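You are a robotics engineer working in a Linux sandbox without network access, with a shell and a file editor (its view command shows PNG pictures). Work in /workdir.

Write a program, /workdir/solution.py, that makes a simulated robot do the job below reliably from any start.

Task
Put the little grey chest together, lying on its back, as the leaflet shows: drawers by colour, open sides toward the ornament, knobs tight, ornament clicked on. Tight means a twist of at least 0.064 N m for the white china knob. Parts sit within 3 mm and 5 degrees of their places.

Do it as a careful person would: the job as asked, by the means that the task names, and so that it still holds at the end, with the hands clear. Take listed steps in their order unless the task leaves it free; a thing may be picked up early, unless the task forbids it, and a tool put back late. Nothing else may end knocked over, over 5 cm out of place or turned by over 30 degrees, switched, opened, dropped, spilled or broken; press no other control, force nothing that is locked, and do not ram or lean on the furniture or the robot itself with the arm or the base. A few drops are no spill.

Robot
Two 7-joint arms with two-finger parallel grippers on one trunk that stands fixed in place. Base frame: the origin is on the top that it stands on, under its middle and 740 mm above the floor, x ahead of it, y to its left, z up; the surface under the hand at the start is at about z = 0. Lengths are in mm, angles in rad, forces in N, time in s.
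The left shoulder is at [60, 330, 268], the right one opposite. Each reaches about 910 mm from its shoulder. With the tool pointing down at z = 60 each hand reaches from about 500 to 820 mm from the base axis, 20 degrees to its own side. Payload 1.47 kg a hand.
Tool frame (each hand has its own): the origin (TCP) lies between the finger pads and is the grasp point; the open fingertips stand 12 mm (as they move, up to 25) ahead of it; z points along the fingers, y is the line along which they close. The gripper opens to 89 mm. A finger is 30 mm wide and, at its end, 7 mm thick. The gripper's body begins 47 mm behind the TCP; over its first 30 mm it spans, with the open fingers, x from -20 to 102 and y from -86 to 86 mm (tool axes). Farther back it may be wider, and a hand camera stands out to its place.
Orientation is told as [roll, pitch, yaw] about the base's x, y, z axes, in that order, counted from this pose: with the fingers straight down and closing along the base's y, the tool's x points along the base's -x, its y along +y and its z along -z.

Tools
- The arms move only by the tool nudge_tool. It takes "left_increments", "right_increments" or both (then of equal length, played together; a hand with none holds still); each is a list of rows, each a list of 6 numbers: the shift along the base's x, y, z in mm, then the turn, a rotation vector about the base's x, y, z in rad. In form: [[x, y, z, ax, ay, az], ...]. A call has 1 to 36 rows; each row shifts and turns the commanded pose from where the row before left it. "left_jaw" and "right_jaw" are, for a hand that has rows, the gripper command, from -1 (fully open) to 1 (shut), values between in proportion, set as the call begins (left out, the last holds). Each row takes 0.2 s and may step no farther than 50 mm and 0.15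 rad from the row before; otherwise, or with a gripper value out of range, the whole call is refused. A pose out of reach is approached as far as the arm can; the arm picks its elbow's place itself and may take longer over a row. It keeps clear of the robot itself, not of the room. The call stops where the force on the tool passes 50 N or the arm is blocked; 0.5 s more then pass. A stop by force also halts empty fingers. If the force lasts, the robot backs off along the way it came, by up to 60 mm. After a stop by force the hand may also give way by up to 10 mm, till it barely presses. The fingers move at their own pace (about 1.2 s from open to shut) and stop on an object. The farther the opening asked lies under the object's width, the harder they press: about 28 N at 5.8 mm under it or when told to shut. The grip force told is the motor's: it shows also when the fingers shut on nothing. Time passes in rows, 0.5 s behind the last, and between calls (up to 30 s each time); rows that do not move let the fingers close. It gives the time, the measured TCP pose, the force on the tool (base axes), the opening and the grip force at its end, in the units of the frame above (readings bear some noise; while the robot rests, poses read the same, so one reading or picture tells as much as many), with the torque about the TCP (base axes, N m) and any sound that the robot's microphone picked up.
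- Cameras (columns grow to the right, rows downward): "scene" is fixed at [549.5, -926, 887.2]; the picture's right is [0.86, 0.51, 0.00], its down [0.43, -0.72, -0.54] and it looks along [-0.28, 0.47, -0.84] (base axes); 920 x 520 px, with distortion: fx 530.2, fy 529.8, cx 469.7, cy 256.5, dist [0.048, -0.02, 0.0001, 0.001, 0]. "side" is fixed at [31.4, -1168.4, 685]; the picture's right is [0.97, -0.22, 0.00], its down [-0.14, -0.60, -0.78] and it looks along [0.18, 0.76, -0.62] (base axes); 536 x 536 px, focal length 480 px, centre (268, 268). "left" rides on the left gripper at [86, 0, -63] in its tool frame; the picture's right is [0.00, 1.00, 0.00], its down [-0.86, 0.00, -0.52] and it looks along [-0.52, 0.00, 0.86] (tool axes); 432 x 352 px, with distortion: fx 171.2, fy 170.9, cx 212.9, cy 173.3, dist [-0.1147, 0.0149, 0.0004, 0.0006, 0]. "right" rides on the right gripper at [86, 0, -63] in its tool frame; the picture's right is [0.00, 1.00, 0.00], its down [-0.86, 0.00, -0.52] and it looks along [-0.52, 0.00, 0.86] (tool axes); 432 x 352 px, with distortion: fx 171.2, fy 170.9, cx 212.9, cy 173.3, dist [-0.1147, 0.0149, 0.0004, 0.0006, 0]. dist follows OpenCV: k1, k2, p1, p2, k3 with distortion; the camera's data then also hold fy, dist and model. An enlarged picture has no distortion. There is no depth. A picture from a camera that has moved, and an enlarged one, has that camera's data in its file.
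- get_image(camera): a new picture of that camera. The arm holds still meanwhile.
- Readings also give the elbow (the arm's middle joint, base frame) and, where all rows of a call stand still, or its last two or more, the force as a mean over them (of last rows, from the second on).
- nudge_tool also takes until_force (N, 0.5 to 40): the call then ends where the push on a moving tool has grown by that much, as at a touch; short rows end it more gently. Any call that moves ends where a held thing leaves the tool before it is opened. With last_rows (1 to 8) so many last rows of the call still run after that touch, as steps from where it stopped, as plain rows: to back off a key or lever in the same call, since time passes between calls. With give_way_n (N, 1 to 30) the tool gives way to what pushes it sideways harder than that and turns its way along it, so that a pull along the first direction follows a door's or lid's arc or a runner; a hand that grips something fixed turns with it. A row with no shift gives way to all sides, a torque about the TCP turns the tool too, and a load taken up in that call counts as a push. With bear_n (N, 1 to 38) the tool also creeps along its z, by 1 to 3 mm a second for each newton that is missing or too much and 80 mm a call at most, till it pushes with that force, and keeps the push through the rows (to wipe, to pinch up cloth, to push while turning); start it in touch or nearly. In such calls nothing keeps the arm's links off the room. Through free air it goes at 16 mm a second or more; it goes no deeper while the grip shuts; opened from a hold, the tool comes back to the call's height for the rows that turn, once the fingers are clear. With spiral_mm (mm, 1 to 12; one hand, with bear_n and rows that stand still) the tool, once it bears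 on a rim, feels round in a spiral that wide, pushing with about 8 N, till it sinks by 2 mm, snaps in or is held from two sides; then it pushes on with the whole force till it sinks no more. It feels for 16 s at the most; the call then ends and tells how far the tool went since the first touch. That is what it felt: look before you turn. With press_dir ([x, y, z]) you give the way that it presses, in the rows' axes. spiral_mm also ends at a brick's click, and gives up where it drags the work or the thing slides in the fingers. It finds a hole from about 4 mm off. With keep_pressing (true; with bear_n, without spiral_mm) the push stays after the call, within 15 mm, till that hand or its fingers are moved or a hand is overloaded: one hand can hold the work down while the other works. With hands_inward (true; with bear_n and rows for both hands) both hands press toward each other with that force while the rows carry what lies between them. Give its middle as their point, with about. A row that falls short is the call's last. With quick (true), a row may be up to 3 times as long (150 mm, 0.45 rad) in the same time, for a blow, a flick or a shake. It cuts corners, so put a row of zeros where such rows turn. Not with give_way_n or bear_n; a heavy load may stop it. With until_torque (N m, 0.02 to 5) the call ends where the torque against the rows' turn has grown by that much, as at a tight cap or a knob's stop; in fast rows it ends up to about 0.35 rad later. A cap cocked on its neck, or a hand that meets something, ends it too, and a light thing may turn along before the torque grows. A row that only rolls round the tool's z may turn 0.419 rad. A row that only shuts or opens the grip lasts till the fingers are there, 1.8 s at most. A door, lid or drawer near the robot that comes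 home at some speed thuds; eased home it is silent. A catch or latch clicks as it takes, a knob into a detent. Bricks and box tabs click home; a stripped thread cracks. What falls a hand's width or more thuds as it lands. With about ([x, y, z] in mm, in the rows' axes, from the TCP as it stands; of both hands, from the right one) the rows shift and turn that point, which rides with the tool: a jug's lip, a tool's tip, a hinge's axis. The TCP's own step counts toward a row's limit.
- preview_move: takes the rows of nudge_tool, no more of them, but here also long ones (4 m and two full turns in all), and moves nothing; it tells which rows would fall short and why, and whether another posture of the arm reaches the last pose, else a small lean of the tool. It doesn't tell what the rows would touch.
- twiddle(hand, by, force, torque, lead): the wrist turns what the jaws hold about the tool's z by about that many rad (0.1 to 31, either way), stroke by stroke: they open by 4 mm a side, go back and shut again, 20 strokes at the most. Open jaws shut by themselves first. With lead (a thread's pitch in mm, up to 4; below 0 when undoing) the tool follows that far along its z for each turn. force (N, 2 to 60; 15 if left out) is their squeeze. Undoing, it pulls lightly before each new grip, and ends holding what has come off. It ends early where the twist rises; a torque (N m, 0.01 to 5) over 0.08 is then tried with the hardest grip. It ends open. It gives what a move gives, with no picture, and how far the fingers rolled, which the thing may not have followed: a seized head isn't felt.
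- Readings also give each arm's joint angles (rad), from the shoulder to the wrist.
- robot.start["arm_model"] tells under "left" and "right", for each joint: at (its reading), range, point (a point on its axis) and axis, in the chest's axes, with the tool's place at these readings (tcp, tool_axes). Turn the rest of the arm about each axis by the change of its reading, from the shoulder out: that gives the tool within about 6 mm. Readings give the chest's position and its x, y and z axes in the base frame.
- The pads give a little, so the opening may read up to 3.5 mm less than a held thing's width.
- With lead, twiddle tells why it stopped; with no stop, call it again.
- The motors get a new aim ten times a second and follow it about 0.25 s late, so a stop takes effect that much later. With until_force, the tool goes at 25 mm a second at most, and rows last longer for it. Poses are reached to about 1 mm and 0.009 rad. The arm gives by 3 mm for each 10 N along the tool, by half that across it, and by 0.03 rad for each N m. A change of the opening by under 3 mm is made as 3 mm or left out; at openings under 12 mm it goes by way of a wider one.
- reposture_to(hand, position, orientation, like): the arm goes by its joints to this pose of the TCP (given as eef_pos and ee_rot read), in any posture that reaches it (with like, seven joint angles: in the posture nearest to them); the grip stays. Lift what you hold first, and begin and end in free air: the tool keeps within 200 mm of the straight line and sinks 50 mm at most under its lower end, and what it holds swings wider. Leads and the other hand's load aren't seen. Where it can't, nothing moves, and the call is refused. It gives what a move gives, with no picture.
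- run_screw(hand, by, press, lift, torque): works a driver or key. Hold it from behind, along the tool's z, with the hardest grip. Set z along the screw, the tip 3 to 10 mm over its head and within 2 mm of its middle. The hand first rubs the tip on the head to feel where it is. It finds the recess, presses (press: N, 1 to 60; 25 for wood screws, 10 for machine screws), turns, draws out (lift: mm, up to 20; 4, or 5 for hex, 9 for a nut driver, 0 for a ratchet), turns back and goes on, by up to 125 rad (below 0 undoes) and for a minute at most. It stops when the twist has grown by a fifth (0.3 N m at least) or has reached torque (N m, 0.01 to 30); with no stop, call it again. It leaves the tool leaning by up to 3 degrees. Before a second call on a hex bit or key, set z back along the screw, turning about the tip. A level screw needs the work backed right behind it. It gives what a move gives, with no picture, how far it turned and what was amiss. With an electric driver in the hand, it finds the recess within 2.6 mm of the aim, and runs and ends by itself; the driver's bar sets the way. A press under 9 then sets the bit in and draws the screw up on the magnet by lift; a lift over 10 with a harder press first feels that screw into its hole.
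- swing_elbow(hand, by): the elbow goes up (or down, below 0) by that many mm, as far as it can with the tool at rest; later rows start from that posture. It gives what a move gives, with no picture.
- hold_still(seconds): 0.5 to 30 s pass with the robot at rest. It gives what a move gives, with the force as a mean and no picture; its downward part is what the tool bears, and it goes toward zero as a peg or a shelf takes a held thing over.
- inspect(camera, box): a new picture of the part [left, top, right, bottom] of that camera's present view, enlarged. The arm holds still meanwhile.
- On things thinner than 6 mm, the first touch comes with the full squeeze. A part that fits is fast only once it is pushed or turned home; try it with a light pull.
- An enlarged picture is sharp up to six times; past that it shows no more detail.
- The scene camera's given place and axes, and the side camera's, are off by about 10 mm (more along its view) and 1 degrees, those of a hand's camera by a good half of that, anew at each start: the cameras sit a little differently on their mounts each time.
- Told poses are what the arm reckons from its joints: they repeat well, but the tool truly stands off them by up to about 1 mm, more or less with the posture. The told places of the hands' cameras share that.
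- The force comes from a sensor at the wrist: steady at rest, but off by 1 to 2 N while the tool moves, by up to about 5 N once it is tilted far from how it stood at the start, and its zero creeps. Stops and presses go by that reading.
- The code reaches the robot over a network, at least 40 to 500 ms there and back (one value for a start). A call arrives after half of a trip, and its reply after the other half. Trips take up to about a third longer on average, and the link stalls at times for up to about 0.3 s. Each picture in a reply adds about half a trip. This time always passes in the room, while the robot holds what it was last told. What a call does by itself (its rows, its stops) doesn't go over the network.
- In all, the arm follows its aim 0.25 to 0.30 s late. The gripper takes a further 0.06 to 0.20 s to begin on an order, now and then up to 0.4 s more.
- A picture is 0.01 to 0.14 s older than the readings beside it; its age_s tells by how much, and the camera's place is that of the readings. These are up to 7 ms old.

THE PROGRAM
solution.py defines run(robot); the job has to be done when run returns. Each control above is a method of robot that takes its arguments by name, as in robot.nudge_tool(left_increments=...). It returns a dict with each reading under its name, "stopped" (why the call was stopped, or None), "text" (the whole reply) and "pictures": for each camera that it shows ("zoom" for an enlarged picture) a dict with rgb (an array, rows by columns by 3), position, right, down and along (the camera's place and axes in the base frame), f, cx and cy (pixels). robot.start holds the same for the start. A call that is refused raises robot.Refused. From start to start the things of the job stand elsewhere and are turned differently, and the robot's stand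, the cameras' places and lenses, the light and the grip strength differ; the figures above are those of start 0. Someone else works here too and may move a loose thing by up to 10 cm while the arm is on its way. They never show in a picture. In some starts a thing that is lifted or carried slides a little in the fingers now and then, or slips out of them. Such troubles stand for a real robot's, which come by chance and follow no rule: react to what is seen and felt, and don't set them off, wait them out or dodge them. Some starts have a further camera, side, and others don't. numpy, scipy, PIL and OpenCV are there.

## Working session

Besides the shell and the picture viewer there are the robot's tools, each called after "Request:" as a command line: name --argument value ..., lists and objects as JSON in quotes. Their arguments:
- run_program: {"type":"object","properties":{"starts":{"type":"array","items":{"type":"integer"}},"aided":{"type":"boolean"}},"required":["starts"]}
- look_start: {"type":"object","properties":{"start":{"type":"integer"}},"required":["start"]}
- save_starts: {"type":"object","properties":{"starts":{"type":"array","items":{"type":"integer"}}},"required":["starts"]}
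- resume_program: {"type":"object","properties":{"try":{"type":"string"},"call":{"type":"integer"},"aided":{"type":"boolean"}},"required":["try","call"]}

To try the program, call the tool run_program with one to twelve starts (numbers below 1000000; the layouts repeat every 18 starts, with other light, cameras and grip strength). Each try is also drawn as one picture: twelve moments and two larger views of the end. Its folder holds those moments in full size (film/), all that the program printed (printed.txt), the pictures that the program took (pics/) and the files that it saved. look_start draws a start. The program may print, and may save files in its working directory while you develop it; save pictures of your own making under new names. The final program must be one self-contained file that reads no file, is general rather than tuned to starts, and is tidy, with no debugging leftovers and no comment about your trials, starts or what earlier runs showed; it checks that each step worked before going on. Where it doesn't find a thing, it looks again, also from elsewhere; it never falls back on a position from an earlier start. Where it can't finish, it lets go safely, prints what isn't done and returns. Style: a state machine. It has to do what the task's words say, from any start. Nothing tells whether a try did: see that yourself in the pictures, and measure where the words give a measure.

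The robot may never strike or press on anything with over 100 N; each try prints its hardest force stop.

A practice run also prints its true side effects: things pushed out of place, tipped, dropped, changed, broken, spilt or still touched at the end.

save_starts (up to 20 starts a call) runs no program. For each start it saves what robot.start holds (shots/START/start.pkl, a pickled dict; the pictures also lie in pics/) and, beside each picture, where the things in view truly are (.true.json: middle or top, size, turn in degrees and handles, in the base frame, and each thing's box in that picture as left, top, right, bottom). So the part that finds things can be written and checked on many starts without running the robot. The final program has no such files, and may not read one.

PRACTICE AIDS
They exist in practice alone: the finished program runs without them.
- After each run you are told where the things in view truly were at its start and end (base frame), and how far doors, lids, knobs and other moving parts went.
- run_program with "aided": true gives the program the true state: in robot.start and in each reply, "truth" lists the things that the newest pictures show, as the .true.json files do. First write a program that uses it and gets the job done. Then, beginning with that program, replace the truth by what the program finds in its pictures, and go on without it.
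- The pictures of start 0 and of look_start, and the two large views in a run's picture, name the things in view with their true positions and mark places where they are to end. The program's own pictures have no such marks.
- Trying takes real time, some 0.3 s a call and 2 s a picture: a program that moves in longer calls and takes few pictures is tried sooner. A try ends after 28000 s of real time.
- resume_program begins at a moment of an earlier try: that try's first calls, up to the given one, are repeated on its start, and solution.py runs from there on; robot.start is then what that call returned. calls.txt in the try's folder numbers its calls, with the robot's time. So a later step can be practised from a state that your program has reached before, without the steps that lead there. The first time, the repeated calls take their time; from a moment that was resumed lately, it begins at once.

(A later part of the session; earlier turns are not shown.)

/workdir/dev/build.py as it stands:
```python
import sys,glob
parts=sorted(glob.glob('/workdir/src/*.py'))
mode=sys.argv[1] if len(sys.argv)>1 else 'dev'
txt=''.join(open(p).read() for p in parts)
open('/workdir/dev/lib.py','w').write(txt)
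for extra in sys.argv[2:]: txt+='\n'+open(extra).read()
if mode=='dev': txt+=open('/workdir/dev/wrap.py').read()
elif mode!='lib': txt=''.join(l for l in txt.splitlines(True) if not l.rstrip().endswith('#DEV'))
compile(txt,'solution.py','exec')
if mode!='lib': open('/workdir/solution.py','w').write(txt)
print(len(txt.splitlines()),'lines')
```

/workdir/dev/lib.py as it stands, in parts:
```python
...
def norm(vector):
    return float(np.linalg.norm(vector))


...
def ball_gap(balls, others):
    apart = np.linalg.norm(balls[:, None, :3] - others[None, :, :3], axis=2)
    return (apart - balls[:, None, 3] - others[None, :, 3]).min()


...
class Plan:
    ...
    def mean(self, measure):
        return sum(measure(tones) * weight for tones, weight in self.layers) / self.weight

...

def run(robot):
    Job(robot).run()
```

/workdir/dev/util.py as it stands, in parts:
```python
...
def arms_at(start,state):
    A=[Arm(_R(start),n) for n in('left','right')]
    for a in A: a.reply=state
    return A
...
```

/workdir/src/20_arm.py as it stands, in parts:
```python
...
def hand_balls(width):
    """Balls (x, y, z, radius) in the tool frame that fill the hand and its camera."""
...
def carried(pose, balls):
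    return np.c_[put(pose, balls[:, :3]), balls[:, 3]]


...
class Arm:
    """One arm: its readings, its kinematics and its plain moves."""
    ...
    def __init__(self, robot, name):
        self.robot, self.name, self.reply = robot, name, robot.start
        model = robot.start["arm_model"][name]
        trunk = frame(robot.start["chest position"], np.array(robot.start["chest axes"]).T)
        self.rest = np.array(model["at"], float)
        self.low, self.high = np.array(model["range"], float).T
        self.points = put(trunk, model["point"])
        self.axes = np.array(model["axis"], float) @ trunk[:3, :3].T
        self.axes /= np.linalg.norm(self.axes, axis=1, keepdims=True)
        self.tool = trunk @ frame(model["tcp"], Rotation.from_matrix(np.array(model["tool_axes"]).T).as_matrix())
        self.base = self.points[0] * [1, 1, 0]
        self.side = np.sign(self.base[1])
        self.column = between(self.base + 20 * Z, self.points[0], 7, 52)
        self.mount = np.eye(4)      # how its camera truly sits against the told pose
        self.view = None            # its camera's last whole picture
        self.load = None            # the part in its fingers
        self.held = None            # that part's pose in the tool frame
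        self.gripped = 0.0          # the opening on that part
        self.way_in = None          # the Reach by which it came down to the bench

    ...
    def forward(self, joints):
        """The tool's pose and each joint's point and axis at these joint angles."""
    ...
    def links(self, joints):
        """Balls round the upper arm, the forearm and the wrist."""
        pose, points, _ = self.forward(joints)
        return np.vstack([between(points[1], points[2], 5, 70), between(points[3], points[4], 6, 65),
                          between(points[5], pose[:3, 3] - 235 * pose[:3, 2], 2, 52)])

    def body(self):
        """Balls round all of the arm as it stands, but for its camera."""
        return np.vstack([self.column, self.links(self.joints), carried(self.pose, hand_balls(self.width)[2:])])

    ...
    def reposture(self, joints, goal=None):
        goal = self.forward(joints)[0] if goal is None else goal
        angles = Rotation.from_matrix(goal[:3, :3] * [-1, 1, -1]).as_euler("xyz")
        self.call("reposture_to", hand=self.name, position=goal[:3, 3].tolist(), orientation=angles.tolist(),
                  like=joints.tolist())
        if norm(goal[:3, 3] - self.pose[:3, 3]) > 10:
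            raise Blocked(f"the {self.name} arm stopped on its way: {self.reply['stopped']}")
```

View /workdir/start0/pics/000_scene.png

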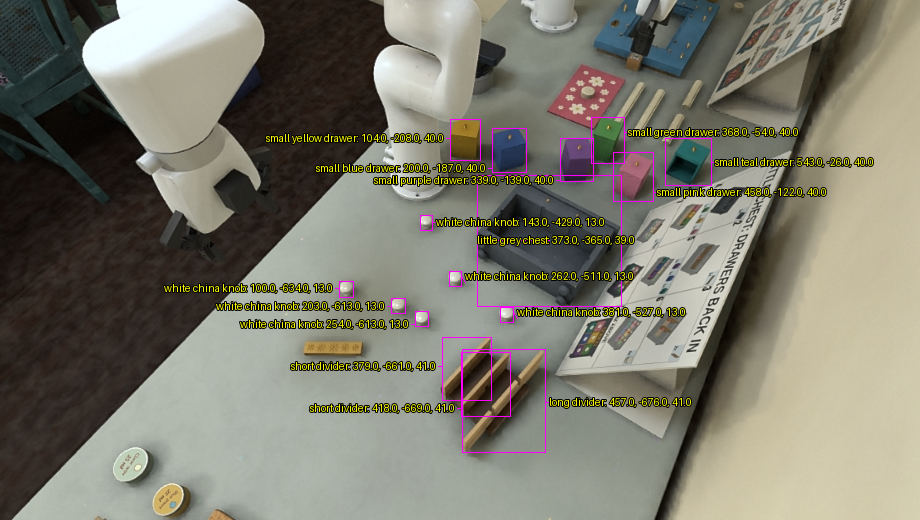

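```bash
cd /workdir && ls runs/ runs/016_start53 runs/016_start53/pics | head -120; cat dev/util.py dev/load.py dev/calls.py dev/tr.py dev/tile.py
```

```text
runs/:
002_start6
003_start1
004_start0
005_start6
006_start6
007_start6
008_start6
009_start6
010_start6
011_start6
012_start6
013_start10
014_start18
014_start19
014_start20
014_start21
014_start22
014_start23
014_start24
014_start25
014_start26
015_start27
015_start28
015_start29
015_start30
015_start31
015_start32
015_start33
015_start34
015_start35
016_start38
016_start42
016_start46
016_start53

runs/016_start53:
calls.txt
film
film.png
log.jsonl
pics
printed.txt
solution.py

runs/016_start53/pics:
000_left.json
000_left.png
000_right.json
000_right.png
000_scene.json
000_scene.png
000_side.json
000_side.png
008_left.json
008_left.png
010_left.json
010_left.png
013_left.json
013_left.png
016_left.json
016_left.png
019_left.json
019_left.png
023_right.json
023_right.png
025_right.json
025_right.png
028_right.json
028_right.png
031_right.json
031_right.png
034_right.json
034_right.png
038_left.json
038_left.png
041_left.json
041_left.png
043_left.json
043_left.png
046_left.json
046_left.png
050_right.json
050_right.png
052_right.json
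052_right.png
055_right.json
055_right.png
058_right.json
058_right.png
064_right.json
064_right.png
065_zoom.json
065_zoom.png
078_right.json
078_right.png
087_right.json
087_right.png
088_zoom.json
088_zoom.png
089_zoom.json
089_zoom.png
092_right.json
092_right.png
093_zoom.json
093_zoom.png
094_zoom.json
094_zoom.png
from load import *
import lib
from lib import *
from tile import tile
import pickle,time
class _R:
    def __init__(s,st): s.start=st
def arms_at(start,state):
    A=[Arm(_R(start),n) for n in('left','right')]
    for a in A: a.reply=state
    return A
def balls_at(start,state): return np.vstack([a.body() for a in arms_at(start,state)])
def mkview(e,mount=np.eye(4),start=None):
    return View(e['pic'],mount,balls_at(start or e['start'],e['state']))
def draw(v,items,k=2,others=(),crop=None):
    im=cv2.resize(np.clip(v.image,0,255).astype(np.uint8),None,fx=k,fy=k,interpolation=cv2.INTER_CUBIC)
    allu=[]
    for shape,pose in items:
        E=Edges(v,v.pose,shape,pose,[o for o in others if o[1] is not pose],pose)
        if not len(E.pixels): continue
        o,c=E.nearest(.8); ok=(c>.25)&(abs(o)<2.5*np.hypot(.35,.12*E.scale)); allu.append(E.pixels)
        for u,g in zip(E.pixels,ok): cv2.circle(im,tuple(int(x) for x in ((u+.5)*k-.5)*16),20,(0,255,0) if g else (255,0,0),-1,cv2.LINE_AA,4)
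    if crop and allu:
        u=np.vstack(allu)*k; c=(u.min(0)+u.max(0))/2; h=max((u.max(0)-u.min(0)).max()/2+15,60)
        im=cv2.getRectSubPix(im,(int(h*2.45),int(h*2)),tuple(c))
    return im
def pstr(T): return f'{T[:3,3].round(2)} rot {Rotation.from_matrix(T[:3,:3]).as_euler("xyz").round(4)}'
def mstr(M): return f'{M[:3,3].round(2)} {(turn_of(M[:3,:3])*1e3).round(1)}'
import sys,json,glob,re,os; sys.path.insert(0,'/workdir/dev')
import numpy as np, cv2
from scipy.spatial.transform import Rotation
def load(run, only=None):
    """list of dict(n,cam,kind,pic,state,truth,kw) for each picture of a logged run"""
    files=sorted([f for f in glob.glob(run+'/pics/*.png') if not os.path.basename(f).startswith('000_')],key=lambda f:int(os.path.basename(f).split('_')[0]))
    out=[];state=None;i=0
    for l in open(run+'/log.jsonl'):
        d=json.loads(l);r=d['reply']
        if d['name']=='start': start=r; state=r; continue
        if 'left_eef_pos' in r: state=r
        for c,p in (r.get('pictures') or {}).items():
            if i>=len(files): break
            f=files[i];i+=1
            e=dict(n=d['n'],cam=d['kw']['camera'],kind=c,state=state,truth=r.get('truth'),kw=d['kw'],file=f,start=start,pic=dict(p))
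            if only is None or only(e): e['pic']['rgb']=cv2.imread(f)[...,::-1].copy(); out.append(e)
    return out
def toolpose(state,h):
    T=np.eye(4);T[:3,:3]=Rotation.from_euler('xyz',state[h+'_ee_rot']).as_matrix()*[-1,1,-1];T[:3,3]=state[h+'_eef_pos'];return T
SURVEYS=sorted(glob.glob('/workdir/runs/01[45]_start*'),key=lambda s:int(s.split('start')[1]))
def alltruth(es):
    T={}
    for e in es:
        for t in e['truth'] or []: T[(t['name'],round(t['centre'][0]/9),round(t['centre'][1]/9))]=t
    return list(T.values())
import sys,json,numpy as np
np.set_printoptions(suppress=True,linewidth=200,precision=3)
run,a,b=sys.argv[1],int(sys.argv[2]),int(sys.argv[3])
for l in open(f'/workdir/runs/{run}/log.jsonl'):
    d=json.loads(l); r=d['reply']; k=d['kw']
    if not a<=d['n']<=b: continue
    h=k.get('hand') or ('left' if 'left_increments' in k else 'right')
    s=f"{d['n']} {d['name'][:7]} {h[0]} "
    if d['name']=='reposture_to': s+=f"to {np.round(k['position'])} like {np.round(k['like'],2)} "
    elif h+'_increments' in k: R=np.array(k[h+'_increments']); s+=f"{len(R)}r {R.sum(0)[:3].round(2)}{(R.sum(0)[3:]*1e3).round().astype(int)} "+' '.join(f'{x}={round(v,2) if isinstance(v,float) else v}' for x,v in k.items() if 'incr' not in x)+' '
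    else: s+=str(k)+' '
    if 'refused' in r: s+='REFUSED '+r['refused']
    if h+'_eef_pos' in r and d['name']!='preview_move':
        s+=f"-> t{r['clock']} {r[h+'_eef_pos']} {r[h+'_ee_rot']} F{r[h+'_force']} T{r[h+'_ft_torque']} w{r[h+'_width']}"
        if len(sys.argv)>4: s+=f" q{np.round(r[h+'_joint angles'],2)}"
        extra=[x for x in r['text'].split('\n') if not x.startswith(('left_','right_','clock','chest','truth'))]
        s+=' '+' | '.join(extra)[:260]
    elif d['name']=='preview_move': s+=r['text'][:200]
    print(s)
import sys,json
run,word=sys.argv[1:3]; last=None; st=None
a,b=(int(sys.argv[3]),int(sys.argv[4])) if len(sys.argv)>3 else (0,99999)
for l in open(f'/workdir/runs/{run}/log.jsonl'):
    d=json.loads(l); r=d['reply']
    if 'clock' in r and 'left_eef_pos' in r: st=r
    if not a<=d['n']<=b: continue
    t=[(x['centre'],x['yaw'],x['tilt'],x['foot_top_z']) for x in r.get('truth') or [] if word in x['name']]
    if t and t!=last: print(d['n'],d['name'],st['clock'],t,st[d['kw'].get('camera','left').replace('scene','left')+'_eef_pos']); last=t
import cv2,numpy as np
def tile(ims,cols,out,size=(432,352),labels=None):
    T=[]
    for i,im in enumerate(ims):
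        im=cv2.resize(np.ascontiguousarray(im[...,::-1]).astype(np.uint8),size,interpolation=cv2.INTER_AREA if im.shape[1]>size[0] else cv2.INTER_CUBIC)
        cv2.putText(im,str(labels[i] if labels else i),(3,14),0,.5,(0,255,255),1); T.append(im)
    while len(T)%cols: T.append(np.zeros_like(T[0]))
    cv2.imwrite(out,np.vstack([np.hstack(T[i:i+cols]) for i in range(0,len(T),cols)]))
```

```bash
cd /workdir && cat > dev/t13.py <<'EOF'
from util import *
np.set_printoptions(suppress=True,linewidth=200,precision=2)
import sys
for run in sys.argv[1:]:
    st=None
    for l in open(f'/workdir/runs/{run}/log.jsonl'):
        d=json.loads(l); r=d['reply']
        if d['name']=='start': start=r; st=r; continue
        if d['name']=='reposture_to':
            A={a.name:a for a in arms_at(start,st)}; k=d['kw']; a=A[k['hand']]; o=[x for x in A.values() if x is not a][0]
            q0=a.joints; q1=np.array(k['like'])
            P=np.array([a.forward(q)[0][:3,3] for q in np.linspace(q0,q1,40)])
            u=P[-1]-P[0]; t=np.clip((P-P[0])@u/max(u@u,1e-6),0,1); dev=np.linalg.norm(P-P[0]-t[:,None]*u,axis=1).max()
            sink=min(P[0,2],P[-1,2])-P[:,2].min()
            ob=o.body(); g=min(ball_gap(np.vstack([a.links(q),carried(a.forward(q)[0],hand_balls(89))]),ob) for q in np.linspace(q0,q1,20))
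            ref='refused' in r
            land='' if ref else f"land {abs(np.array(r[a.name+'_joint angles'])-q1).max():.2f} dt {r['clock']-st['clock']:.1f}"
            if ref or dev>150 or sink>30 or (not ref and abs(np.array(r[a.name+'_joint angles'])-q1).max()>.1):
                print(run[-7:],d['n'],a.name[0],'REF' if ref else 'ok ',f'dev {dev:.0f} sink {sink:.0f} other {g:.0f}',q0,q1,P[-1].round(),land, r.get('refused','')[:0])
        if 'left_eef_pos' in r and d['name']!='preview_move': st=r
EOF
cd dev && OMP_NUM_THREADS=1 python t13.py 016_start38 016_start42 016_start46 016_start53; grep -h -o '"refused": "[^"]*"' ../runs/016*/log.jsonl | sort | uniq -c
```

```text
start38 3 r ok  dev 273 sink 0 other 177 [ 0.53  0.01  0.26  1.71 -0.    1.42 -2.35] [-1.7  -0.61 -0.    2.29  0.    1.46  0.  ] [  21. -628.  330.] land 0.01 dt 3.6 
start38 15 l ok  dev 199 sink 0 other 186 [ 0.81 -0.7  -0.    2.35  0.    1.49 -2.33] [-1.7  -0.61 -0.    2.29  0.    1.46 -0.  ] [ 21. 627. 330.] land 0.01 dt 4.0 
start38 26 r ok  dev 199 sink 0 other 185 [ 0.82 -0.7  -0.    2.35 -0.01  1.49 -2.33] [-1.7  -0.61 -0.    2.29  0.    1.46  0.  ] [  21. -628.  330.] land 0.02 dt 6.1 
start38 27 l ok  dev 164 sink 0 other 187 [-1.71 -0.61  0.01  2.29  0.01  1.46 -0.01] [ 0.48 -0.62 -0.    2.66  0.    1.11 -0.  ] [317. 197. 206.] land 0.01 dt 3.3 
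start38 35 l ok  dev 169 sink 0 other 186 [ 0.59 -0.71 -0.01  2.71 -0.01  1.15 -1.4 ] [-1.7  -0.61 -0.    2.29  0.    1.46 -0.  ] [ 21. 627. 330.] land 0.02 dt 4.3 
start38 36 r ok  dev 273 sink 0 other 98 [-1.72 -0.61  0.01  2.29  0.01  1.46 -0.01] [ 1.17 -0.5  -0.    2.19  0.    1.45  0.  ] [188. -26. 340.] land 0.05 dt 4.9 
start38 39 r REF dev 1 sink 0 other 23 [ 1.15  0.51  0.03  1.42 -0.02  1.22  0.01] [ 1.21  0.42  0.    1.55  0.    1.17 -1.46] [266. 221. 206.]  
start38 41 r REF dev 31 sink 0 other 19 [ 1.17 -0.5   0.    2.19 -0.    1.45  0.  ] [ 1.21  0.42  0.    1.55  0.    1.17 -1.46] [266. 221. 206.]  
start38 43 r REF dev 31 sink 0 other 15 [ 1.21 -0.5   0.    2.19  0.    1.45 -1.46] [ 1.21  0.42  0.    1.55  0.    1.17 -1.46] [266. 221. 206.]  
start38 44 r ok  dev 279 sink 0 other 84 [ 1.21 -0.5   0.    2.19  0.    1.45 -1.46] [-1.7  -0.61 -0.    2.29  0.    1.46  0.  ] [  21. -628.  330.] land 0.02 dt 4.4 
start42 3 l ok  dev 272 sink 0 other 280 [ 0.57  0.01  0.21  1.71 -0.    1.42 -2.35] [-1.7  -0.61  0.    2.29  0.    1.46 -0.  ] [ 21. 628. 330.] land 0.02 dt 3.5 
start42 15 l ok  dev 199 sink 0 other 185 [ 0.82 -0.7  -0.01  2.35 -0.    1.49 -2.33] [-1.7  -0.61  0.    2.29  0.    1.46 -0.  ] [ 21. 628. 330.] land 0.02 dt 3.8 
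start42 35 l ok  dev 201 sink 0 other 187 [-1.71 -0.61  0.01  2.29  0.01  1.46 -0.01] [-0.39 -0.17  0.8   1.63 -0.52  1.26  0.17] [562. 200. 498.] land 0.01 dt 3.2 
start42 36 l REF dev 96 sink 0 other 16 [-0.38 -0.16  0.79  1.63 -0.53  1.27  0.17] [ 1.23  0.73  0.    1.01  0.    1.41 -0.  ] [ 281. -293.  226.]  
start42 38 l REF dev 108 sink 0 other 15 [ 0.31 -0.82  0.27  2.58 -0.52  1.1   0.38] [ 1.23  0.73  0.    1.01  0.    1.41 -0.  ] [ 281. -293.  226.]  
start42 40 l REF dev 23 sink 0 other 16 [ 0.81  0.06  0.38  1.49 -0.43  1.15 -0.09] [ 1.23  0.73  0.    1.01  0.    1.41 -0.  ] [ 281. -293.  226.]  
start42 41 l ok  dev 375 sink 0 other 91 [ 0.81  0.06  0.38  1.49 -0.43  1.15 -0.09] [-1.7  -0.61  0.    2.29  0.    1.46 -0.  ] [ 21. 628. 330.] land 0.02 dt 4.2 
start46 3 l ok  dev 190 sink 0 other 192 [ 1.07 -0.43 -0.4   2.1  -0.17  1.45 -2.42] [-1.7  -0.61  0.    2.29  0.    1.46 -0.  ] [ 21. 627. 330.] land 0.01 dt 4.2 
start46 15 l ok  dev 199 sink 0 other 186 [ 0.81 -0.7  -0.    2.35 -0.    1.49 -2.33] [-1.7  -0.61  0.    2.29  0.    1.46 -0.  ] [ 21. 627. 330.] land 0.02 dt 4.4 
start46 26 r ok  dev 199 sink 0 other 185 [ 0.81 -0.7  -0.    2.35  0.    1.49 -2.33] [-1.7  -0.61  0.    2.29  0.    1.46 -0.  ] [  22. -628.  330.] land 0.02 dt 6.4 
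start46 27 l ok  dev 263 sink 0 other 185 [-1.71 -0.61  0.01  2.29  0.01  1.46 -0.01] [ 0.84 -0.15  0.    2.27  0.    1.02 -0.  ] [337.  20. 206.] land 0.05 dt 4.1 
start46 35 l ok  dev 264 sink 0 other 169 [ 0.92 -0.23 -0.02  2.35 -0.01  1.02 -1.43] [-1.7  -0.61  0.    2.29  0.    1.46 -0.  ] [ 21. 627. 330.] land 0.02 dt 5.2 
start46 36 r ok  dev 304 sink 0 other 133 [-1.72 -0.61  0.02  2.29  0.01  1.46 -0.01] [ 0.96  0.01  0.    2.1   0.    1.04 -0.  ] [324.  53. 206.] land 0.35 dt 4.1 
start46 42 r ok  dev 1 sink 0 other 140 [ 0.97 -0.15  0.01  2.27  0.    1.02 -3.  ] [ 0.91 -0.07  0.    2.18  0.    1.03  1.44] [332.  19. 206.] land 0.14 dt 6.6 
start46 149 r ok  dev 27 sink 0 other 114 [ 0.43 -0.56 -0.    2.51  0.    1.18 -1.04] [ 1.01 -0.02 -0.01  2.03  0.    1.13 -2.15] [311.  62. 240.] land 0.16 dt 2.4 
start46 176 r ok  dev 308 sink 0 other 115 [ 0.81 -0.01  0.19  2.02  0.01  1.15 -2.16] [-1.7  -0.61  0.    2.29  0.    1.46 -0.  ] [  22. -628.  330.] land 0.02 dt 4.3 
start46 220 l ok  dev 275 sink 0 other 62 [ 0.8  -0.04  0.12  2.07  0.01  1.11  0.92] [ 2.54 -0.7  -0.78  2.42  2.65 -1.29 -1.7 ] [124. 130. 240.] land 0.03 dt 4.1 
start46 239 l REF dev 272 sink 1 other 87 [ 2.52 -0.67 -0.78  2.42  2.67 -1.28 -1.74] [ 0.82 -0.21  0.    2.23  0.    1.12  0.83] [338.  32. 240.]  
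start46 241 l REF dev 338 sink 0 other 66 [ 2.71 -0.62 -0.87  2.03  2.68 -1.55 -1.78] [ 0.82 -0.21  0.    2.23  0.    1.12  0.83] [338.  32. 240.]  
start46 242 l REF dev 346 sink 2 other 58 [ 2.71 -0.62 -0.87  2.03  2.68 -1.55 -1.78] [ 0.82 -0.5   0.    2.19  0.    1.45  0.83] [285.  89. 340.]  
start46 243 l REF dev 192 sink 4 other 66 [ 2.71 -0.62 -0.87  2.03  2.68 -1.55 -1.78] [ 0.36 -0.59 -0.45  2.21  1.52 -0.23 -0.54] [521. 542. 532.]  
start46 244 l REF dev 256 sink 17 other 66 [ 2.71 -0.62 -0.87  2.03  2.68 -1.55 -1.78] [ 0.03 -0.64 -0.64  2.43  1.27 -0.02 -1.11] [415. 687. 416.]  
start46 245 l REF dev 255 sink 9 other 66 [ 2.71 -0.62 -0.87  2.03  2.68 -1.55 -1.78] [ 0.49 -1.13 -0.6   2.34  1.21  0.3  -0.64] [424. 481. 642.]  
start53 3 l ok  dev 179 sink 0 other 164 [ 1.07 -0.5  -0.41  2.15 -0.2   1.46 -2.42] [-1.7  -0.61 -0.    2.29  0.    1.46  0.  ] [ 21. 628. 330.] land 0.02 dt 4.1 
start53 4 r ok  dev 170 sink 0 other 187 [ 1.43 -0.54 -0.76  2.06 -0.36  1.5  -2.36] [-1.7  -0.61 -0.    2.29  0.    1.46  0.  ] [  21. -627.  330.] land 0.02 dt 4.6 
start53 15 l ok  dev 199 sink 0 other 186 [ 0.81 -0.7  -0.    2.34 -0.    1.49 -2.33] [-1.7  -0.61 -0.    2.29  0.    1.46  0.  ] [ 21. 628. 330.] land 0.02 dt 4.3 
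start53 26 r ok  dev 198 sink 0 other 186 [ 0.81 -0.7   0.    2.35  0.    1.49 -2.33] [-1.7  -0.61 -0.    2.29  0.    1.46  0.  ] [  21. -627.  330.] land 0.02 dt 6.5 
start53 27 l ok  dev 257 sink 0 other 187 [-1.71 -0.61  0.01  2.29  0.01  1.46 -0.01] [ 0.71 -0.01  0.    2.12  0.    1.03  0.  ] [409.  30. 206.] land 0.11 dt 3.9 
start53 29 l ok  dev 0 sink 0 other 226 [ 0.6  -0.01  0.11  2.12  0.    1.03 -0.  ] [ 0.65 -0.08  0.    2.2   0.    1.02  1.44] [408.  64. 206.] land 0.12 dt 3.1 
start53 35 l ok  dev 258 sink 0 other 186 [ 0.85 -0.08 -0.08  2.2  -0.01  1.03 -1.43] [-1.7  -0.61 -0.    2.29  0.    1.46  0.  ] [ 21. 628. 330.] land 0.02 dt 4.8 
start53 36 r ok  dev 311 sink 0 other 172 [-1.71 -0.61  0.01  2.3   0.01  1.46 -0.01] [0.86 0.21 0.   1.85 0.   1.09 0.  ] [406.  69. 206.] land 0.05 dt 3.9 
start53 38 r ok  dev 0 sink 0 other 156 [ 0.81  0.22  0.05  1.84 -0.01  1.09  0.01] [ 0.9   0.14  0.    1.94  0.    1.06 -1.45] [372.  67. 206.] land 0.11 dt 3.0 
start53 40 r ok  dev 0 sink 0 other 157 [ 0.8   0.14  0.11  1.94 -0.02  1.06 -1.44] [ 0.87  0.05 -0.    2.05  0.    1.04 -2.99] [370.  33. 206.] land 0.18 dt 3.2 
     12 "refused": "it found no way there; nothing moved"
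```

```bash
cd /workdir && sed -n '236,250p' runs/016_start46/calls.txt | cut -c1-200; cd dev; python calls.py 016_start46 236 242 q | cut -c1-330; head -c 600 ../runs/011_start6/printed.txt; ls ../runs/012_start6
```

```text
236 446.0 s nudge_tool
237 448.4 s nudge_tool
238 450.1 s nudge_tool
239 452.2 s reposture_to
236 nudge_t l 1r [0. 0. 0.][0 0 0] left_jaw=1.0 -> t446.0 [119.8, 142.4, 78.3] [-0.002, -0.002, 2.538] F[0.3, -0.1, 0.4] T[0.01, 0.06, -0.01] w56.9 q[ 2.64 -0.41 -1.12  2.72  2.55 -0.7  -1.71] left joints allow a turn about the tool's z of: [2.094, -5.411]
237 nudge_t l 7r [ 0.04 -0.24 84.74][0 0 0]  -> t448.4 [119.9, 142.5, 163.2] [-0.002, 0.0, 2.538] F[-0.1, -0.1, -0.3] T[0.0, -0.01, -0.02] w56.9 q[ 2.49 -0.63 -0.85  2.62  2.61 -1.04 -1.71] left joints allow a turn about the tool's z of: [1.92, -5.411]
238 nudge_t l 4r [  3.66 -12.75  76.8 ][0 0 0]  -> t450.1 [123.1, 129.7, 239.8] [-0.002, 0.0, 2.538] F[0.3, 0.0, -0.4] T[-0.01, 0.05, -0.01] w56.9 q[ 2.52 -0.67 -0.78  2.42  2.67 -1.28 -1.74] left joints allow a turn about the tool's z of: [1.92, -5.411]
239 repostu l to [338.  32. 240.] like [ 0.82 -0.21  0.    2.23  0.    1.12  0.83] REFUSED it found no way there; nothing moved
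240 repostu l to [135.  92. 340.] like [ 2.75 -0.64 -0.87  2.03  2.67 -1.56 -1.76] -> t452.2 [135.2, 91.8, 340.2] [-0.002, -0.002, 2.538] F[-0.1, 0.0, -0.3] T[0.0, 0.0, -0.01] w56.9 q[ 2.71 -0.62 -0.87  2.03  2.68 -1.55 -1.78] 
241 repostu l to [338.  32. 240.] like [ 0.82 -0.21  0.    2.23  0.    1.12  0.83] REFUSED it found no way there; nothing moved
242 repostu l to [285.  89. 340.] like [ 0.82 -0.5   0.    2.19  0.    1.45  0.83] REFUSED it found no way there; nothing moved
   exact 4 [ 0.15 -0.27 -0.16] [ 0.0013  0.0072 -0.0064]
   exact 4 [-0.04  0.19  0.94] [ 0.0038 -0.0024  0.0042]
down 30.4 [321.2, -399.4, 140.5] [0.002, -0.002, 3.047] F [0.3, -0.2, -0.2] T [0.03, -0.04, 0.01] w 6.0 27.6 q [-0.606, -0.635, 0.365, 2.834, 0.265, 0.929, -0.374] {}
down 37.8 [321.8, -399.4, 81.2] [0.002, 0.0, 3.047] F [-0.3, -0.1, 1.0] T [0.0, -0.06, 0.01] w 6.0 27.5 q [-0.604, -0.449, 0.407, 2.918, 0.279, 0.66, -0.361] {'stopped': "stopped in row 32 (right hand): the force on the tool changed by as much as was asked; the commanded pose now lies on the row's line, as far along acalls.txt
film
film.png
log.pkl
pics
printed.txt
solution.py
```

```bash
cd /workdir && python - <<'EOF'
import json
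st=json.loads(open('runs/016_start46/log.jsonl').readline())['reply']
keep={k:st[k] for k in ('arm_model','chest position','chest axes')}
open('dev/probe.py','w').write('KEEP='+repr(keep)+'''
def run(robot):
    np.set_printoptions(suppress=True,precision=2,linewidth=200)
    for k,v in KEEP.items(): robot.start.setdefault(k,v)
    a=Arm(robot,'left'); print('w',a.width,a.joints, list(robot.start)[:40])
    def tr(q):
        q=np.array(q,float); T=a.forward(q)[0]; t=a.reply['clock']
        try:
            a.reposture(q); print('ok ',q,T[:3,3].round(),T[:3,2],'land',a.joints,'w',a.width,round(a.reply['clock']-t,1)); return True
        except robot.Refused as e:
            print('REF',q,T[:3,3].round(),T[:3,2],e); return False
    q0=a.joints; q1=np.array([0.82,-0.21,0,2.23,0,1.12,0.83])
    tr(q1)
    for f in (.5,.33,.2,.1):
        if tr(q0+(q1-q0)*f): break
    for g in np.arange(f+.1,1.01,.1):
        if tr(q1): break
        tr(q0+(q1-q0)*g)
    tr(q0); tr(q1)
''')
EOF
python dev/build.py dev dev/probe.py
```

```text
1478 lines
```

Request:
resume_program --try "016_start46" --call 238

```text
start 46: the program ran to its end; ended at 461 s after 10 calls; force stops 0; side effects: wc drawer yellow is still touched; picture: runs/017_start46/film.png
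truly, at the start (base frame, mm): little grey chest middle [317.0, 32.0, 39.0], turned -89.0 degrees; long divider middle [423.0, -205.0, 41.0], turned -96.0 degrees; short divider middle [344.0, -197.0, 41.0], turned -96.0 degrees; short divider middle [384.0, -201.0, 41.0], turned -96.0 degrees; small pink drawer middle [428.0, 203.0, 40.0], turned -84.0 degrees; small yellow drawer middle [121.0, 143.0, 40.0], turned -125.0 degrees; small green drawer middle [382.0, 346.0, 40.0], turned -40.0 degrees; small teal drawer middle [533.0, 303.0, 40.0], turned -11.0 degrees; small blue drawer middle [293.0, 302.0, 40.0], turned 157.0 degrees; small purple drawer middle [325.0, 217.0, 40.0], turned -157.0 degrees; white china knob middle [90.0, -46.0, 13.0], turned -140.0 degrees; white china knob middle [34.0, -112.0, 13.0], turned -1.0 degrees; white china knob middle [226.0, -281.0, 13.0], turned -146.0 degrees; white china knob middle [181.0, -59.0, 13.0], turned 103.0 degrees; white china knob middle [182.0, -130.0, 13.0], turned 87.0 degrees; white china knob middle [373.0, -312.0, 13.0], turned -17.0 degrees
truly, at the end (base frame, mm): little grey chest middle [317.0, 32.0, 39.0], turned -89.0 degrees; long divider middle [310.0, 32.0, 38.0], turned -89.0 degrees; short divider middle [310.0, 64.0, 38.0], turned 1.0 degrees; short divider middle [311.0, 0.0, 38.0], turned 1.0 degrees; small pink drawer middle [428.0, 203.0, 40.0], turned -84.0 degrees; small yellow drawer middle [340.0, 31.0, 202.0], turned -89.0 degrees; small green drawer middle [340.0, -31.0, 45.0], turned -89.0 degrees; small teal drawer middle [533.0, 303.0, 40.0], turned -11.0 degrees; small blue drawer middle [293.0, 302.0, 40.0], turned 157.0 degrees; small purple drawer middle [325.0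, 217.0, 40.0], turned -157.0 degrees; white china knob middle [90.0, -46.0, 13.0], turned -140.0 degrees; white china knob middle [34.0, -112.0, 13.0], turned -1.0 degrees; white china knob middle [226.0, -281.0, 13.0], turned -146.0 degrees; white china knob middle [181.0, -59.0, 13.0], turned 103.0 degrees; white china knob middle [182.0, -130.0, 13.0], turned 87.0 degrees; white china knob middle [373.0, -312.0, 13.0], turned -17.0 degrees
w 56.9 [ 2.52 -0.67 -0.78  2.42  2.67 -1.28 -1.74] ['stopped', 'text', 'clock', 'left_eef_pos', 'left_ee_rot', 'left_force', 'left_ft_torque', 'left_width', 'left_gripper_force', 'left_joint angles', 'left_elbow', 'right_eef_pos', 'right_ee_rot', 'right_force', 'right_ft_torque', 'right_width', 'right_gripper_force', 'right_joint angles', 'right_elbow', "left joints allow a turn about the tool's z of", 'chest position', 'chest axes', 'pictures', 'arm_model']
REF [ 0.82 -0.21  0.    2.23  0.    1.12  0.83] [339.  31. 240.] [ 0. -0. -1.] it found no way there; nothing moved
REF [ 1.67 -0.44 -0.39  2.32  1.33 -0.08 -0.45] [ 309. -135.  440.] [ 0.26 -0.91 -0.32] it found no way there; nothing moved
ok  [ 1.96 -0.52 -0.52  2.36  1.79 -0.49 -0.89] [303. -79. 374.] [ 0.41 -0.78 -0.48] land [ 1.9  -0.5  -0.49  2.34  1.84 -0.46 -0.93] w 56.9 2.9
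REF [ 0.82 -0.21  0.    2.23  0.    1.12  0.83] [339.  31. 240.] [ 0. -0. -1.] it found no way there; nothing moved
ok  [ 1.79 -0.47 -0.44  2.34  1.52 -0.25 -0.63] [ 313. -116.  422.] [ 0.35 -0.87 -0.35] land [ 1.71 -0.46 -0.39  2.34  1.51 -0.22 -0.61] w 56.9 1.9
REF [ 0.82 -0.21  0.    2.23  0.    1.12  0.83] [339.  31. 240.] [ 0. -0. -1.] it found no way there; nothing moved
ok  [ 1.62 -0.43 -0.37  2.32  1.25 -0.01 -0.38] [ 306. -142.  442.] [ 0.23 -0.92 -0.33] land [ 1.56 -0.42 -0.32  2.31  1.27  0.02 -0.38] w 56.9 2.5
ok  [ 0.82 -0.21  0.    2.23  0.    1.12  0.83] [339.  31. 240.] [ 0. -0. -1.] land [ 0.84 -0.21 -0.02  2.23 -0.01  1.12  0.83] w 56.9 2.5
REF [ 2.52 -0.67 -0.78  2.42  2.67 -1.28 -1.74] [123. 130. 240.] [ 0.  0. -1.] it found no way there; nothing moved
ok  [ 0.82 -0.21  0.    2.23  0.    1.12  0.83] [339.  31. 240.] [ 0. -0. -1.] land [ 0.84 -0.21 -0.02  2.23 -0.01  1.12  0.83] w 56.9 1.4
real time 16 calls 10
```

```bash
cd /workdir/dev; cat t12.py; python calls.py 016_start46 60 104 | cut -c1-190 | sed 's/right joints allow.*//'
```

```text
from util import *
np.set_printoptions(suppress=True,linewidth=200,precision=1)
allE=[]
for run in sys.argv[1:]:
  cmd={}; 
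  for l in open(f'../runs/{run}/log.jsonl'):
    d=json.loads(l); r=d['reply']; k=d['kw']
    if 'refused' in r: continue
    if d['name']=='reposture_to':
        h=k['hand']; cmd[h]=toolpose({h+'_ee_rot':k['orientation'],h+'_eef_pos':k['position']},h); e=difference(toolpose(r,h),cmd[h])*[1,1,1,1e3,1e3,1e3]; seg=[e]; allE.append(seg)
    elif d['name']=='nudge_tool':
        h='left' if 'left_increments' in k else 'right'
        if h not in cmd: continue
        if r['stopped']: del cmd[h]; continue
        for row in k[h+'_increments']: cmd[h]=frame(cmd[h][:3,3]+row[:3],turn(row[3:])@cmd[h][:3,:3])
        seg.append(difference(toolpose(r,h),cmd[h])*[1,1,1,1e3,1e3,1e3])
print('after reposture sd',np.std([s[0] for s in allE],0))
for s in allE:
    if len(s)>6: s=np.array(s); print(len(s),'first',s[0],'mean',s[1:].mean(0).round(2),'sd',s[1:].std(0).round(2))
s=np.array([s for s in allE if len(s)>15][1]); print(s)
60 nudge_t r 2r [-0.31 -0.31 -0.21][ 0  0 -1]  -> t159.0 [422.5, -207.8, 82.4] [0.0, 0.0, 1.47] F[-0.3, 0.2, -0.1] T[-0.02, -0.05, 0.0] w24.1 
61 nudge_t r 1r [0. 0. 0.][0 0 0] right_jaw=1.0 -> t160.6 [422.5, -207.7, 82.4] [0.0, 0.0, 1.47] F[-0.3, 0.1, -0.1] T[-0.01, -0.06, -0.01] w6.1 
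62 nudge_t r 7r [ 0.    0.   85.84][0 0 0]  -> t162.9 [422.0, -207.0, 169.2] [-0.002, 0.0, 1.47] F[0.2, 0.1, -0.7] T[-0.02, 0.03, 0.0] w6.1 
63 nudge_t r 3r [ 1.23 -1.99 70.8 ][0 0 0]  -> t164.4 [423.1, -209.6, 239.6] [0.0, 0.002, 1.468] F[0.1, 0.2, -0.7] T[-0.03, 0.02, 0.01] w6.1 
64 repostu r to [311.  30. 240.] like [ 0.96 -0.11  0.    2.13  0.    1.12  2.52] -> t166.9 [311.2, 29.0, 239.6] [0.0, 0.002, 1.579] F[-0.1, -0.1, -0.8] T[0.01, -0.01, 0.0] w6.1 
65 preview r 2r [ -0.29   0.51 -93.36][2 0 3]  every row is in reach
66 nudge_t r 1r [-0.29  0.51 -8.36][2 0 3]  -> t169.1 [310.3, 29.6, 231.4] [-0.002, 0.002, 1.588] F[0.2, 0.2, -0.8] T[-0.04, 0.04, -0.01] w6.1 
67 get_ima r {'camera': 'right'} 
68 nudge_t r 7r [  0.53  -0.67 -80.  ][ 2  2 -7] until_force=10 -> t173.8 [311.1, 29.5, 151.7] [0.0, 0.002, 1.579] F[0.0, -0.1, -0.5] T[0.03, 0.01, 0.0] w6.1 
69 nudge_t r 2r [-0.22 -0.45 -0.24][2 0 2]  -> t175.2 [310.8, 28.5, 151.4] [0.007, -0.004, 1.58] F[0.0, 0.0, -0.9] T[-0.01, 0.01, -0.01] w6.1 
70 nudge_t r 2r [0.02 0.35 0.  ][-3 -6  1]  -> t176.5 [311.2, 29.7, 151.7] [-0.005, -0.005, 1.581] F[-0.1, 0.2, -0.6] T[-0.02, 0.0, 0.0] w6.1 
71 nudge_t r 2r [-0.3  -0.61 -0.24][-4  4  0]  -> t177.7 [310.7, 28.6, 151.5] [0.0, 0.002, 1.58] F[-0.2, 0.1, -0.3] T[-0.02, -0.03, -0.01] w6.1 
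72 get_ima r {'camera': 'right'} 
73 inspect r {'camera': 'right', 'box': [168, 199, 260, 274]} 
74 inspect r {'camera': 'right', 'box': [131, 8, 295, 142]} 
75 nudge_t r 1r [ 0.26  0.4  -3.67][2 1 5]  -> t180.7 [311.1, 28.8, 147.7] [-0.002, 0.0, 1.59] F[-0.2, -0.1, -0.9] T[0.02, -0.03, -0.01] w6.1 
76 nudge_t r 2r [-0.11  0.16 -0.3 ][ 0  2 -4]  -> t182.0 [311.0, 28.7, 147.5] [-0.002, 0.0, 1.58] F[-0.3, 0.2, -0.6] T[-0.04, -0.04, 0.0] w6.1 
77 nudge_t r 2r [-0.03  0.24 -0.14][0 2 4]  -> t183.3 [311.1, 28.6, 147.3] [0.007, -0.005, 1.588] F[0.0, 0.2, -0.6] T[-0.03, -0.01, -0.01] w6.1 
78 nudge_t r 2r [-0.11  0.32  0.02][-4 -5 -2]  -> t184.6 [311.3, 29.6, 147.1] [-0.002, 0.0, 1.59] F[0.0, 0.1, -0.7] T[-0.02, 0.0, -0.01] w6.1 
79 nudge_t r 2r [-0.27 -0.48  0.18][ 0  2 -4]  -> t185.8 [310.8, 28.8, 147.9] [0.004, 0.007, 1.58] F[-0.1, 0.1, -0.7] T[-0.02, -0.02, -0.01] w6.1 
80 nudge_t r 2r [ 0.13  0.16 -0.46][ 5 -3  4]  -> t187.1 [311.3, 29.5, 146.9] [0.0, 0.0, 1.579] F[-0.2, 0.2, -0.5] T[-0.02, -0.04, 0.0] w6.1 
81 nudge_t r 2r [-0.27 -0.4   0.34][0 1 5]  -> t188.4 [310.8, 28.7, 147.2] [-0.002, 0.0, 1.588] F[-0.3, 0.2, -0.6] T[-0.02, -0.04, 0.0] w6.1 
82 nudge_t r 2r [0.13 0.24 0.1 ][ 0  2 -2]  -> t189.8 [310.7, 28.7, 147.1] [0.0, 0.0, 1.588] F[-0.3, 0.3, -0.6] T[-0.03, -0.05, 0.0] w6.1 
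83 nudge_t r 2r [0.21 0.24 0.18][ 0  1 -2]  -> t191.1 [310.8, 28.8, 147.9] [-0.002, 0.0, 1.588] F[-0.1, 0.1, -0.7] T[0.0, -0.02, 0.0] w6.1 
84 nudge_t r 22r [ 0.16  0.2  -8.57][ 0  3 -3] until_force=4 -> t196.4 [310.7, 28.9, 138.4] [0.005, -0.003, 1.581] F[0.4, 0.0, -0.3] T[-0.01, -0.04, 0.05] w6.1 
85 nudge_t r 20r [  0.     0.   -39.69][0 0 0] until_force=9 -> t201.2 [310.4, 29.4, 99.3] [0.007, -0.004, 1.583] F[-0.3, -0.1, -0.2] T[0.0, -0.03, 0.07] w6.1 
86 nudge_t r 1r [0. 0. 0.][0 0 0] right_jaw=0.64 -> t202.8 [310.6, 29.5, 99.0] [0.01, 0.004, 1.583] F[0.0, 0.1, 0.1] T[-0.01, 0.01, -0.01] w15.8 
87 nudge_t r 5r [-0.29  0.57 56.  ][0 0 0]  -> t204.6 [310.3, 29.9, 155.1] [0.009, 0.0, 1.583] F[0.0, 0.0, -0.2] T[0.01, 0.01, 0.0] w15.8 
88 get_ima r {'camera': 'right'} 
89 inspect r {'camera': 'right', 'box': [77, 26, 347, 246]} 
90 nudge_t r 6r [ 0.69  0.01 76.14][0 0 0]  -> t207.9 [310.6, 29.9, 231.7] [0.007, 0.0, 1.581] F[-0.1, -0.1, -0.2] T[0.02, -0.03, -0.01] w15.8 
91 nudge_t r 1r [ 0.31 -0.39  8.3 ][0 0 0]  -> t209.0 [311.3, 29.0, 239.6] [0.007, 0.0, 1.581] F[-0.3, 0.1, 0.1] T[-0.01, -0.03, -0.03] w15.8 
92 nudge_t r 1r [0. 0. 0.][0 0 0] right_jaw=0.46 -> t210.5 [311.2, 29.1, 239.4] [0.007, 0.0, 1.581] F[0.2, 0.0, -0.2] T[-0.01, 0.03, -0.02] w24.1 
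93 repostu r to [ 383. -205.  240.] like [ 0.37 -0.43  0.    2.42  0.    1.15 -1.1 ] -> t215.7 [383.7, -205.1, 240.3] [-0.002, 0.005, -1.674] F[-0.4, 0.5, 0.0] T[-0.08, -0.06, -0.01] w24.1 
94 preview r 2r [  -0.28   -0.26 -157.06][-5 -1  4]  every row is in reach
95 nudge_t r 3r [ -0.28  -0.26 -72.06][-5 -1  4]  -> t217.5 [383.2, -205.9, 168.4] [0.0, -0.005, -1.67] F[-0.2, 0.0, 0.1] T[0.02, -0.03, -0.02] w24.1 
96 get_ima r {'camera': 'right'} 
97 inspect r {'camera': 'right', 'box': [121, 79, 305, 229]} 
98 nudge_t r 5r [  0.67   1.91 -50.16][ 5 -1 -3] until_force=15 -> t221.6 [383.5, -203.8, 117.6] [0.0, -0.004, -1.668] F[-0.3, 0.2, 0.0] T[-0.02, -0.05, 0.0] w24.1 
99 nudge_t r 9r [  0.37  -0.19 -34.36][ 4  0 -5] until_force=6 -> t224.3 [383.8, -203.6, 83.6] [0.002, 0.003, -1.677] F[-0.3, 0.2, 0.0] T[-0.03, -0.05, -0.01] w24.1 
100 nudge_t r 2r [ 0.06 -0.31 -0.29][-2  2  3]  -> t225.6 [383.9, -203.5, 83.8] [0.003, 0.003, -1.669] F[-0.4, 0.2, -0.2] T[-0.03, -0.07, 0.0] w24.1 
101 nudge_t r 2r [-0.02 -0.39 -0.45][-2  3 -3]  -> t226.9 [383.7, -204.0, 83.3] [0.0, -0.004, -1.677] F[-0.1, 0.4, 0.2] T[-0.06, 0.0, -0.01] w24.1 
102 nudge_t r 1r [0. 0. 0.][0 0 0] right_jaw=1.0 -> t228.5 [383.8, -204.3, 83.1] [0.0, -0.004, -1.677] F[0.0, 0.2, 0.0] T[-0.04, 0.01, -0.01] w6.1 
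103 nudge_t r 7r [ 0.04  0.34 85.14][0 0 0]  -> t230.9 [383.3, -204.5, 169.3] [0.0, -0.005, -1.679] F[-0.1, 0.3, -0.1] T[-0.03, -0.03, -0.01] w6.1 
104 nudge_t r 3r [ 0.12 -0.86 70.7 ][0 0 0]  -> t232.3 [383.1, -205.7, 239.1] [-0.004, 0.0, -1.67] F[-0.2, 0.2, -0.5] T[-0.03, -0.03, -0.02] w6.1 
```

```bash
cd /workdir/dev; python - <<'EOF'
import json,numpy as np
np.set_printoptions(suppress=True,linewidth=200,precision=3)
Q=[]
for l in open('../runs/016_start46/log.jsonl'):
    d=json.loads(l); r=d['reply']
    if 'right_joint angles' in r and d['name'] in('nudge_tool','reposture_to'):
        if 66<=d['n']<=86: print(d['n'],np.array(r['right_joint angles']))
        if 'right_increments' in d['kw']: Q.append(r['right_joint angles'])
Q=np.unique(np.array(Q),axis=0); print(len(Q))
for j in range(7):
    st=np.linspace(.0025,.02,4000); c=[abs(np.exp(2j*np.pi*np.unique(Q[:,j])/s).mean()) for s in st]; print(j,st[np.argmax(c)],max(c),len(np.unique(Q[:,j])))
EOF
```

```text
66 [ 0.916 -0.103  0.045  2.147  0.003  1.1    2.513]
68 [ 0.902 -0.003  0.058  2.278 -0.002  0.867  2.524]
69 [ 0.901 -0.007  0.056  2.281  0.01   0.867  2.512]
70 [ 0.902 -0.009  0.059  2.288  0.     0.855  2.522]
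71 [ 0.902 -0.005  0.059  2.281 -0.002  0.866  2.524]
75 [ 0.902  0.     0.059  2.286 -0.002  0.853  2.515]
76 [ 0.902  0.     0.059  2.286 -0.002  0.853  2.524]
77 [0.899 0.002 0.058 2.286 0.01  0.853 2.503]
78 [ 0.902  0.005  0.059  2.285 -0.002  0.853  2.515]
79 [ 0.901  0.005  0.059  2.278 -0.002  0.867  2.524]
80 [ 0.901  0.003  0.061  2.285 -0.002  0.853  2.524]
81 [ 0.901  0.     0.061  2.288 -0.002  0.852  2.515]
82 [ 0.901  0.002  0.061  2.288 -0.002  0.852  2.515]
83 [ 0.901  0.     0.061  2.286 -0.002  0.855  2.515]
84 [0.897 0.016 0.061 2.299 0.007 0.827 2.513]
85 [0.895 0.094 0.065 2.335 0.002 0.712 2.515]
86 [0.895 0.099 0.065 2.327 0.002 0.723 2.517]
93
0 0.013943485871467869 0.43522028656257067 36
1 0.0026006501625406354 0.2749101558899873 63
2 0.018328332083020756 0.3142670556411046 36
3 0.0035590147536884225 0.2893191913101682 59
4 0.0041891722930732685 0.2830964996979848 19
5 0.01734808702175544 0.26641583453231976 57
6 0.006998624656164042 0.29219036834637724 47
```

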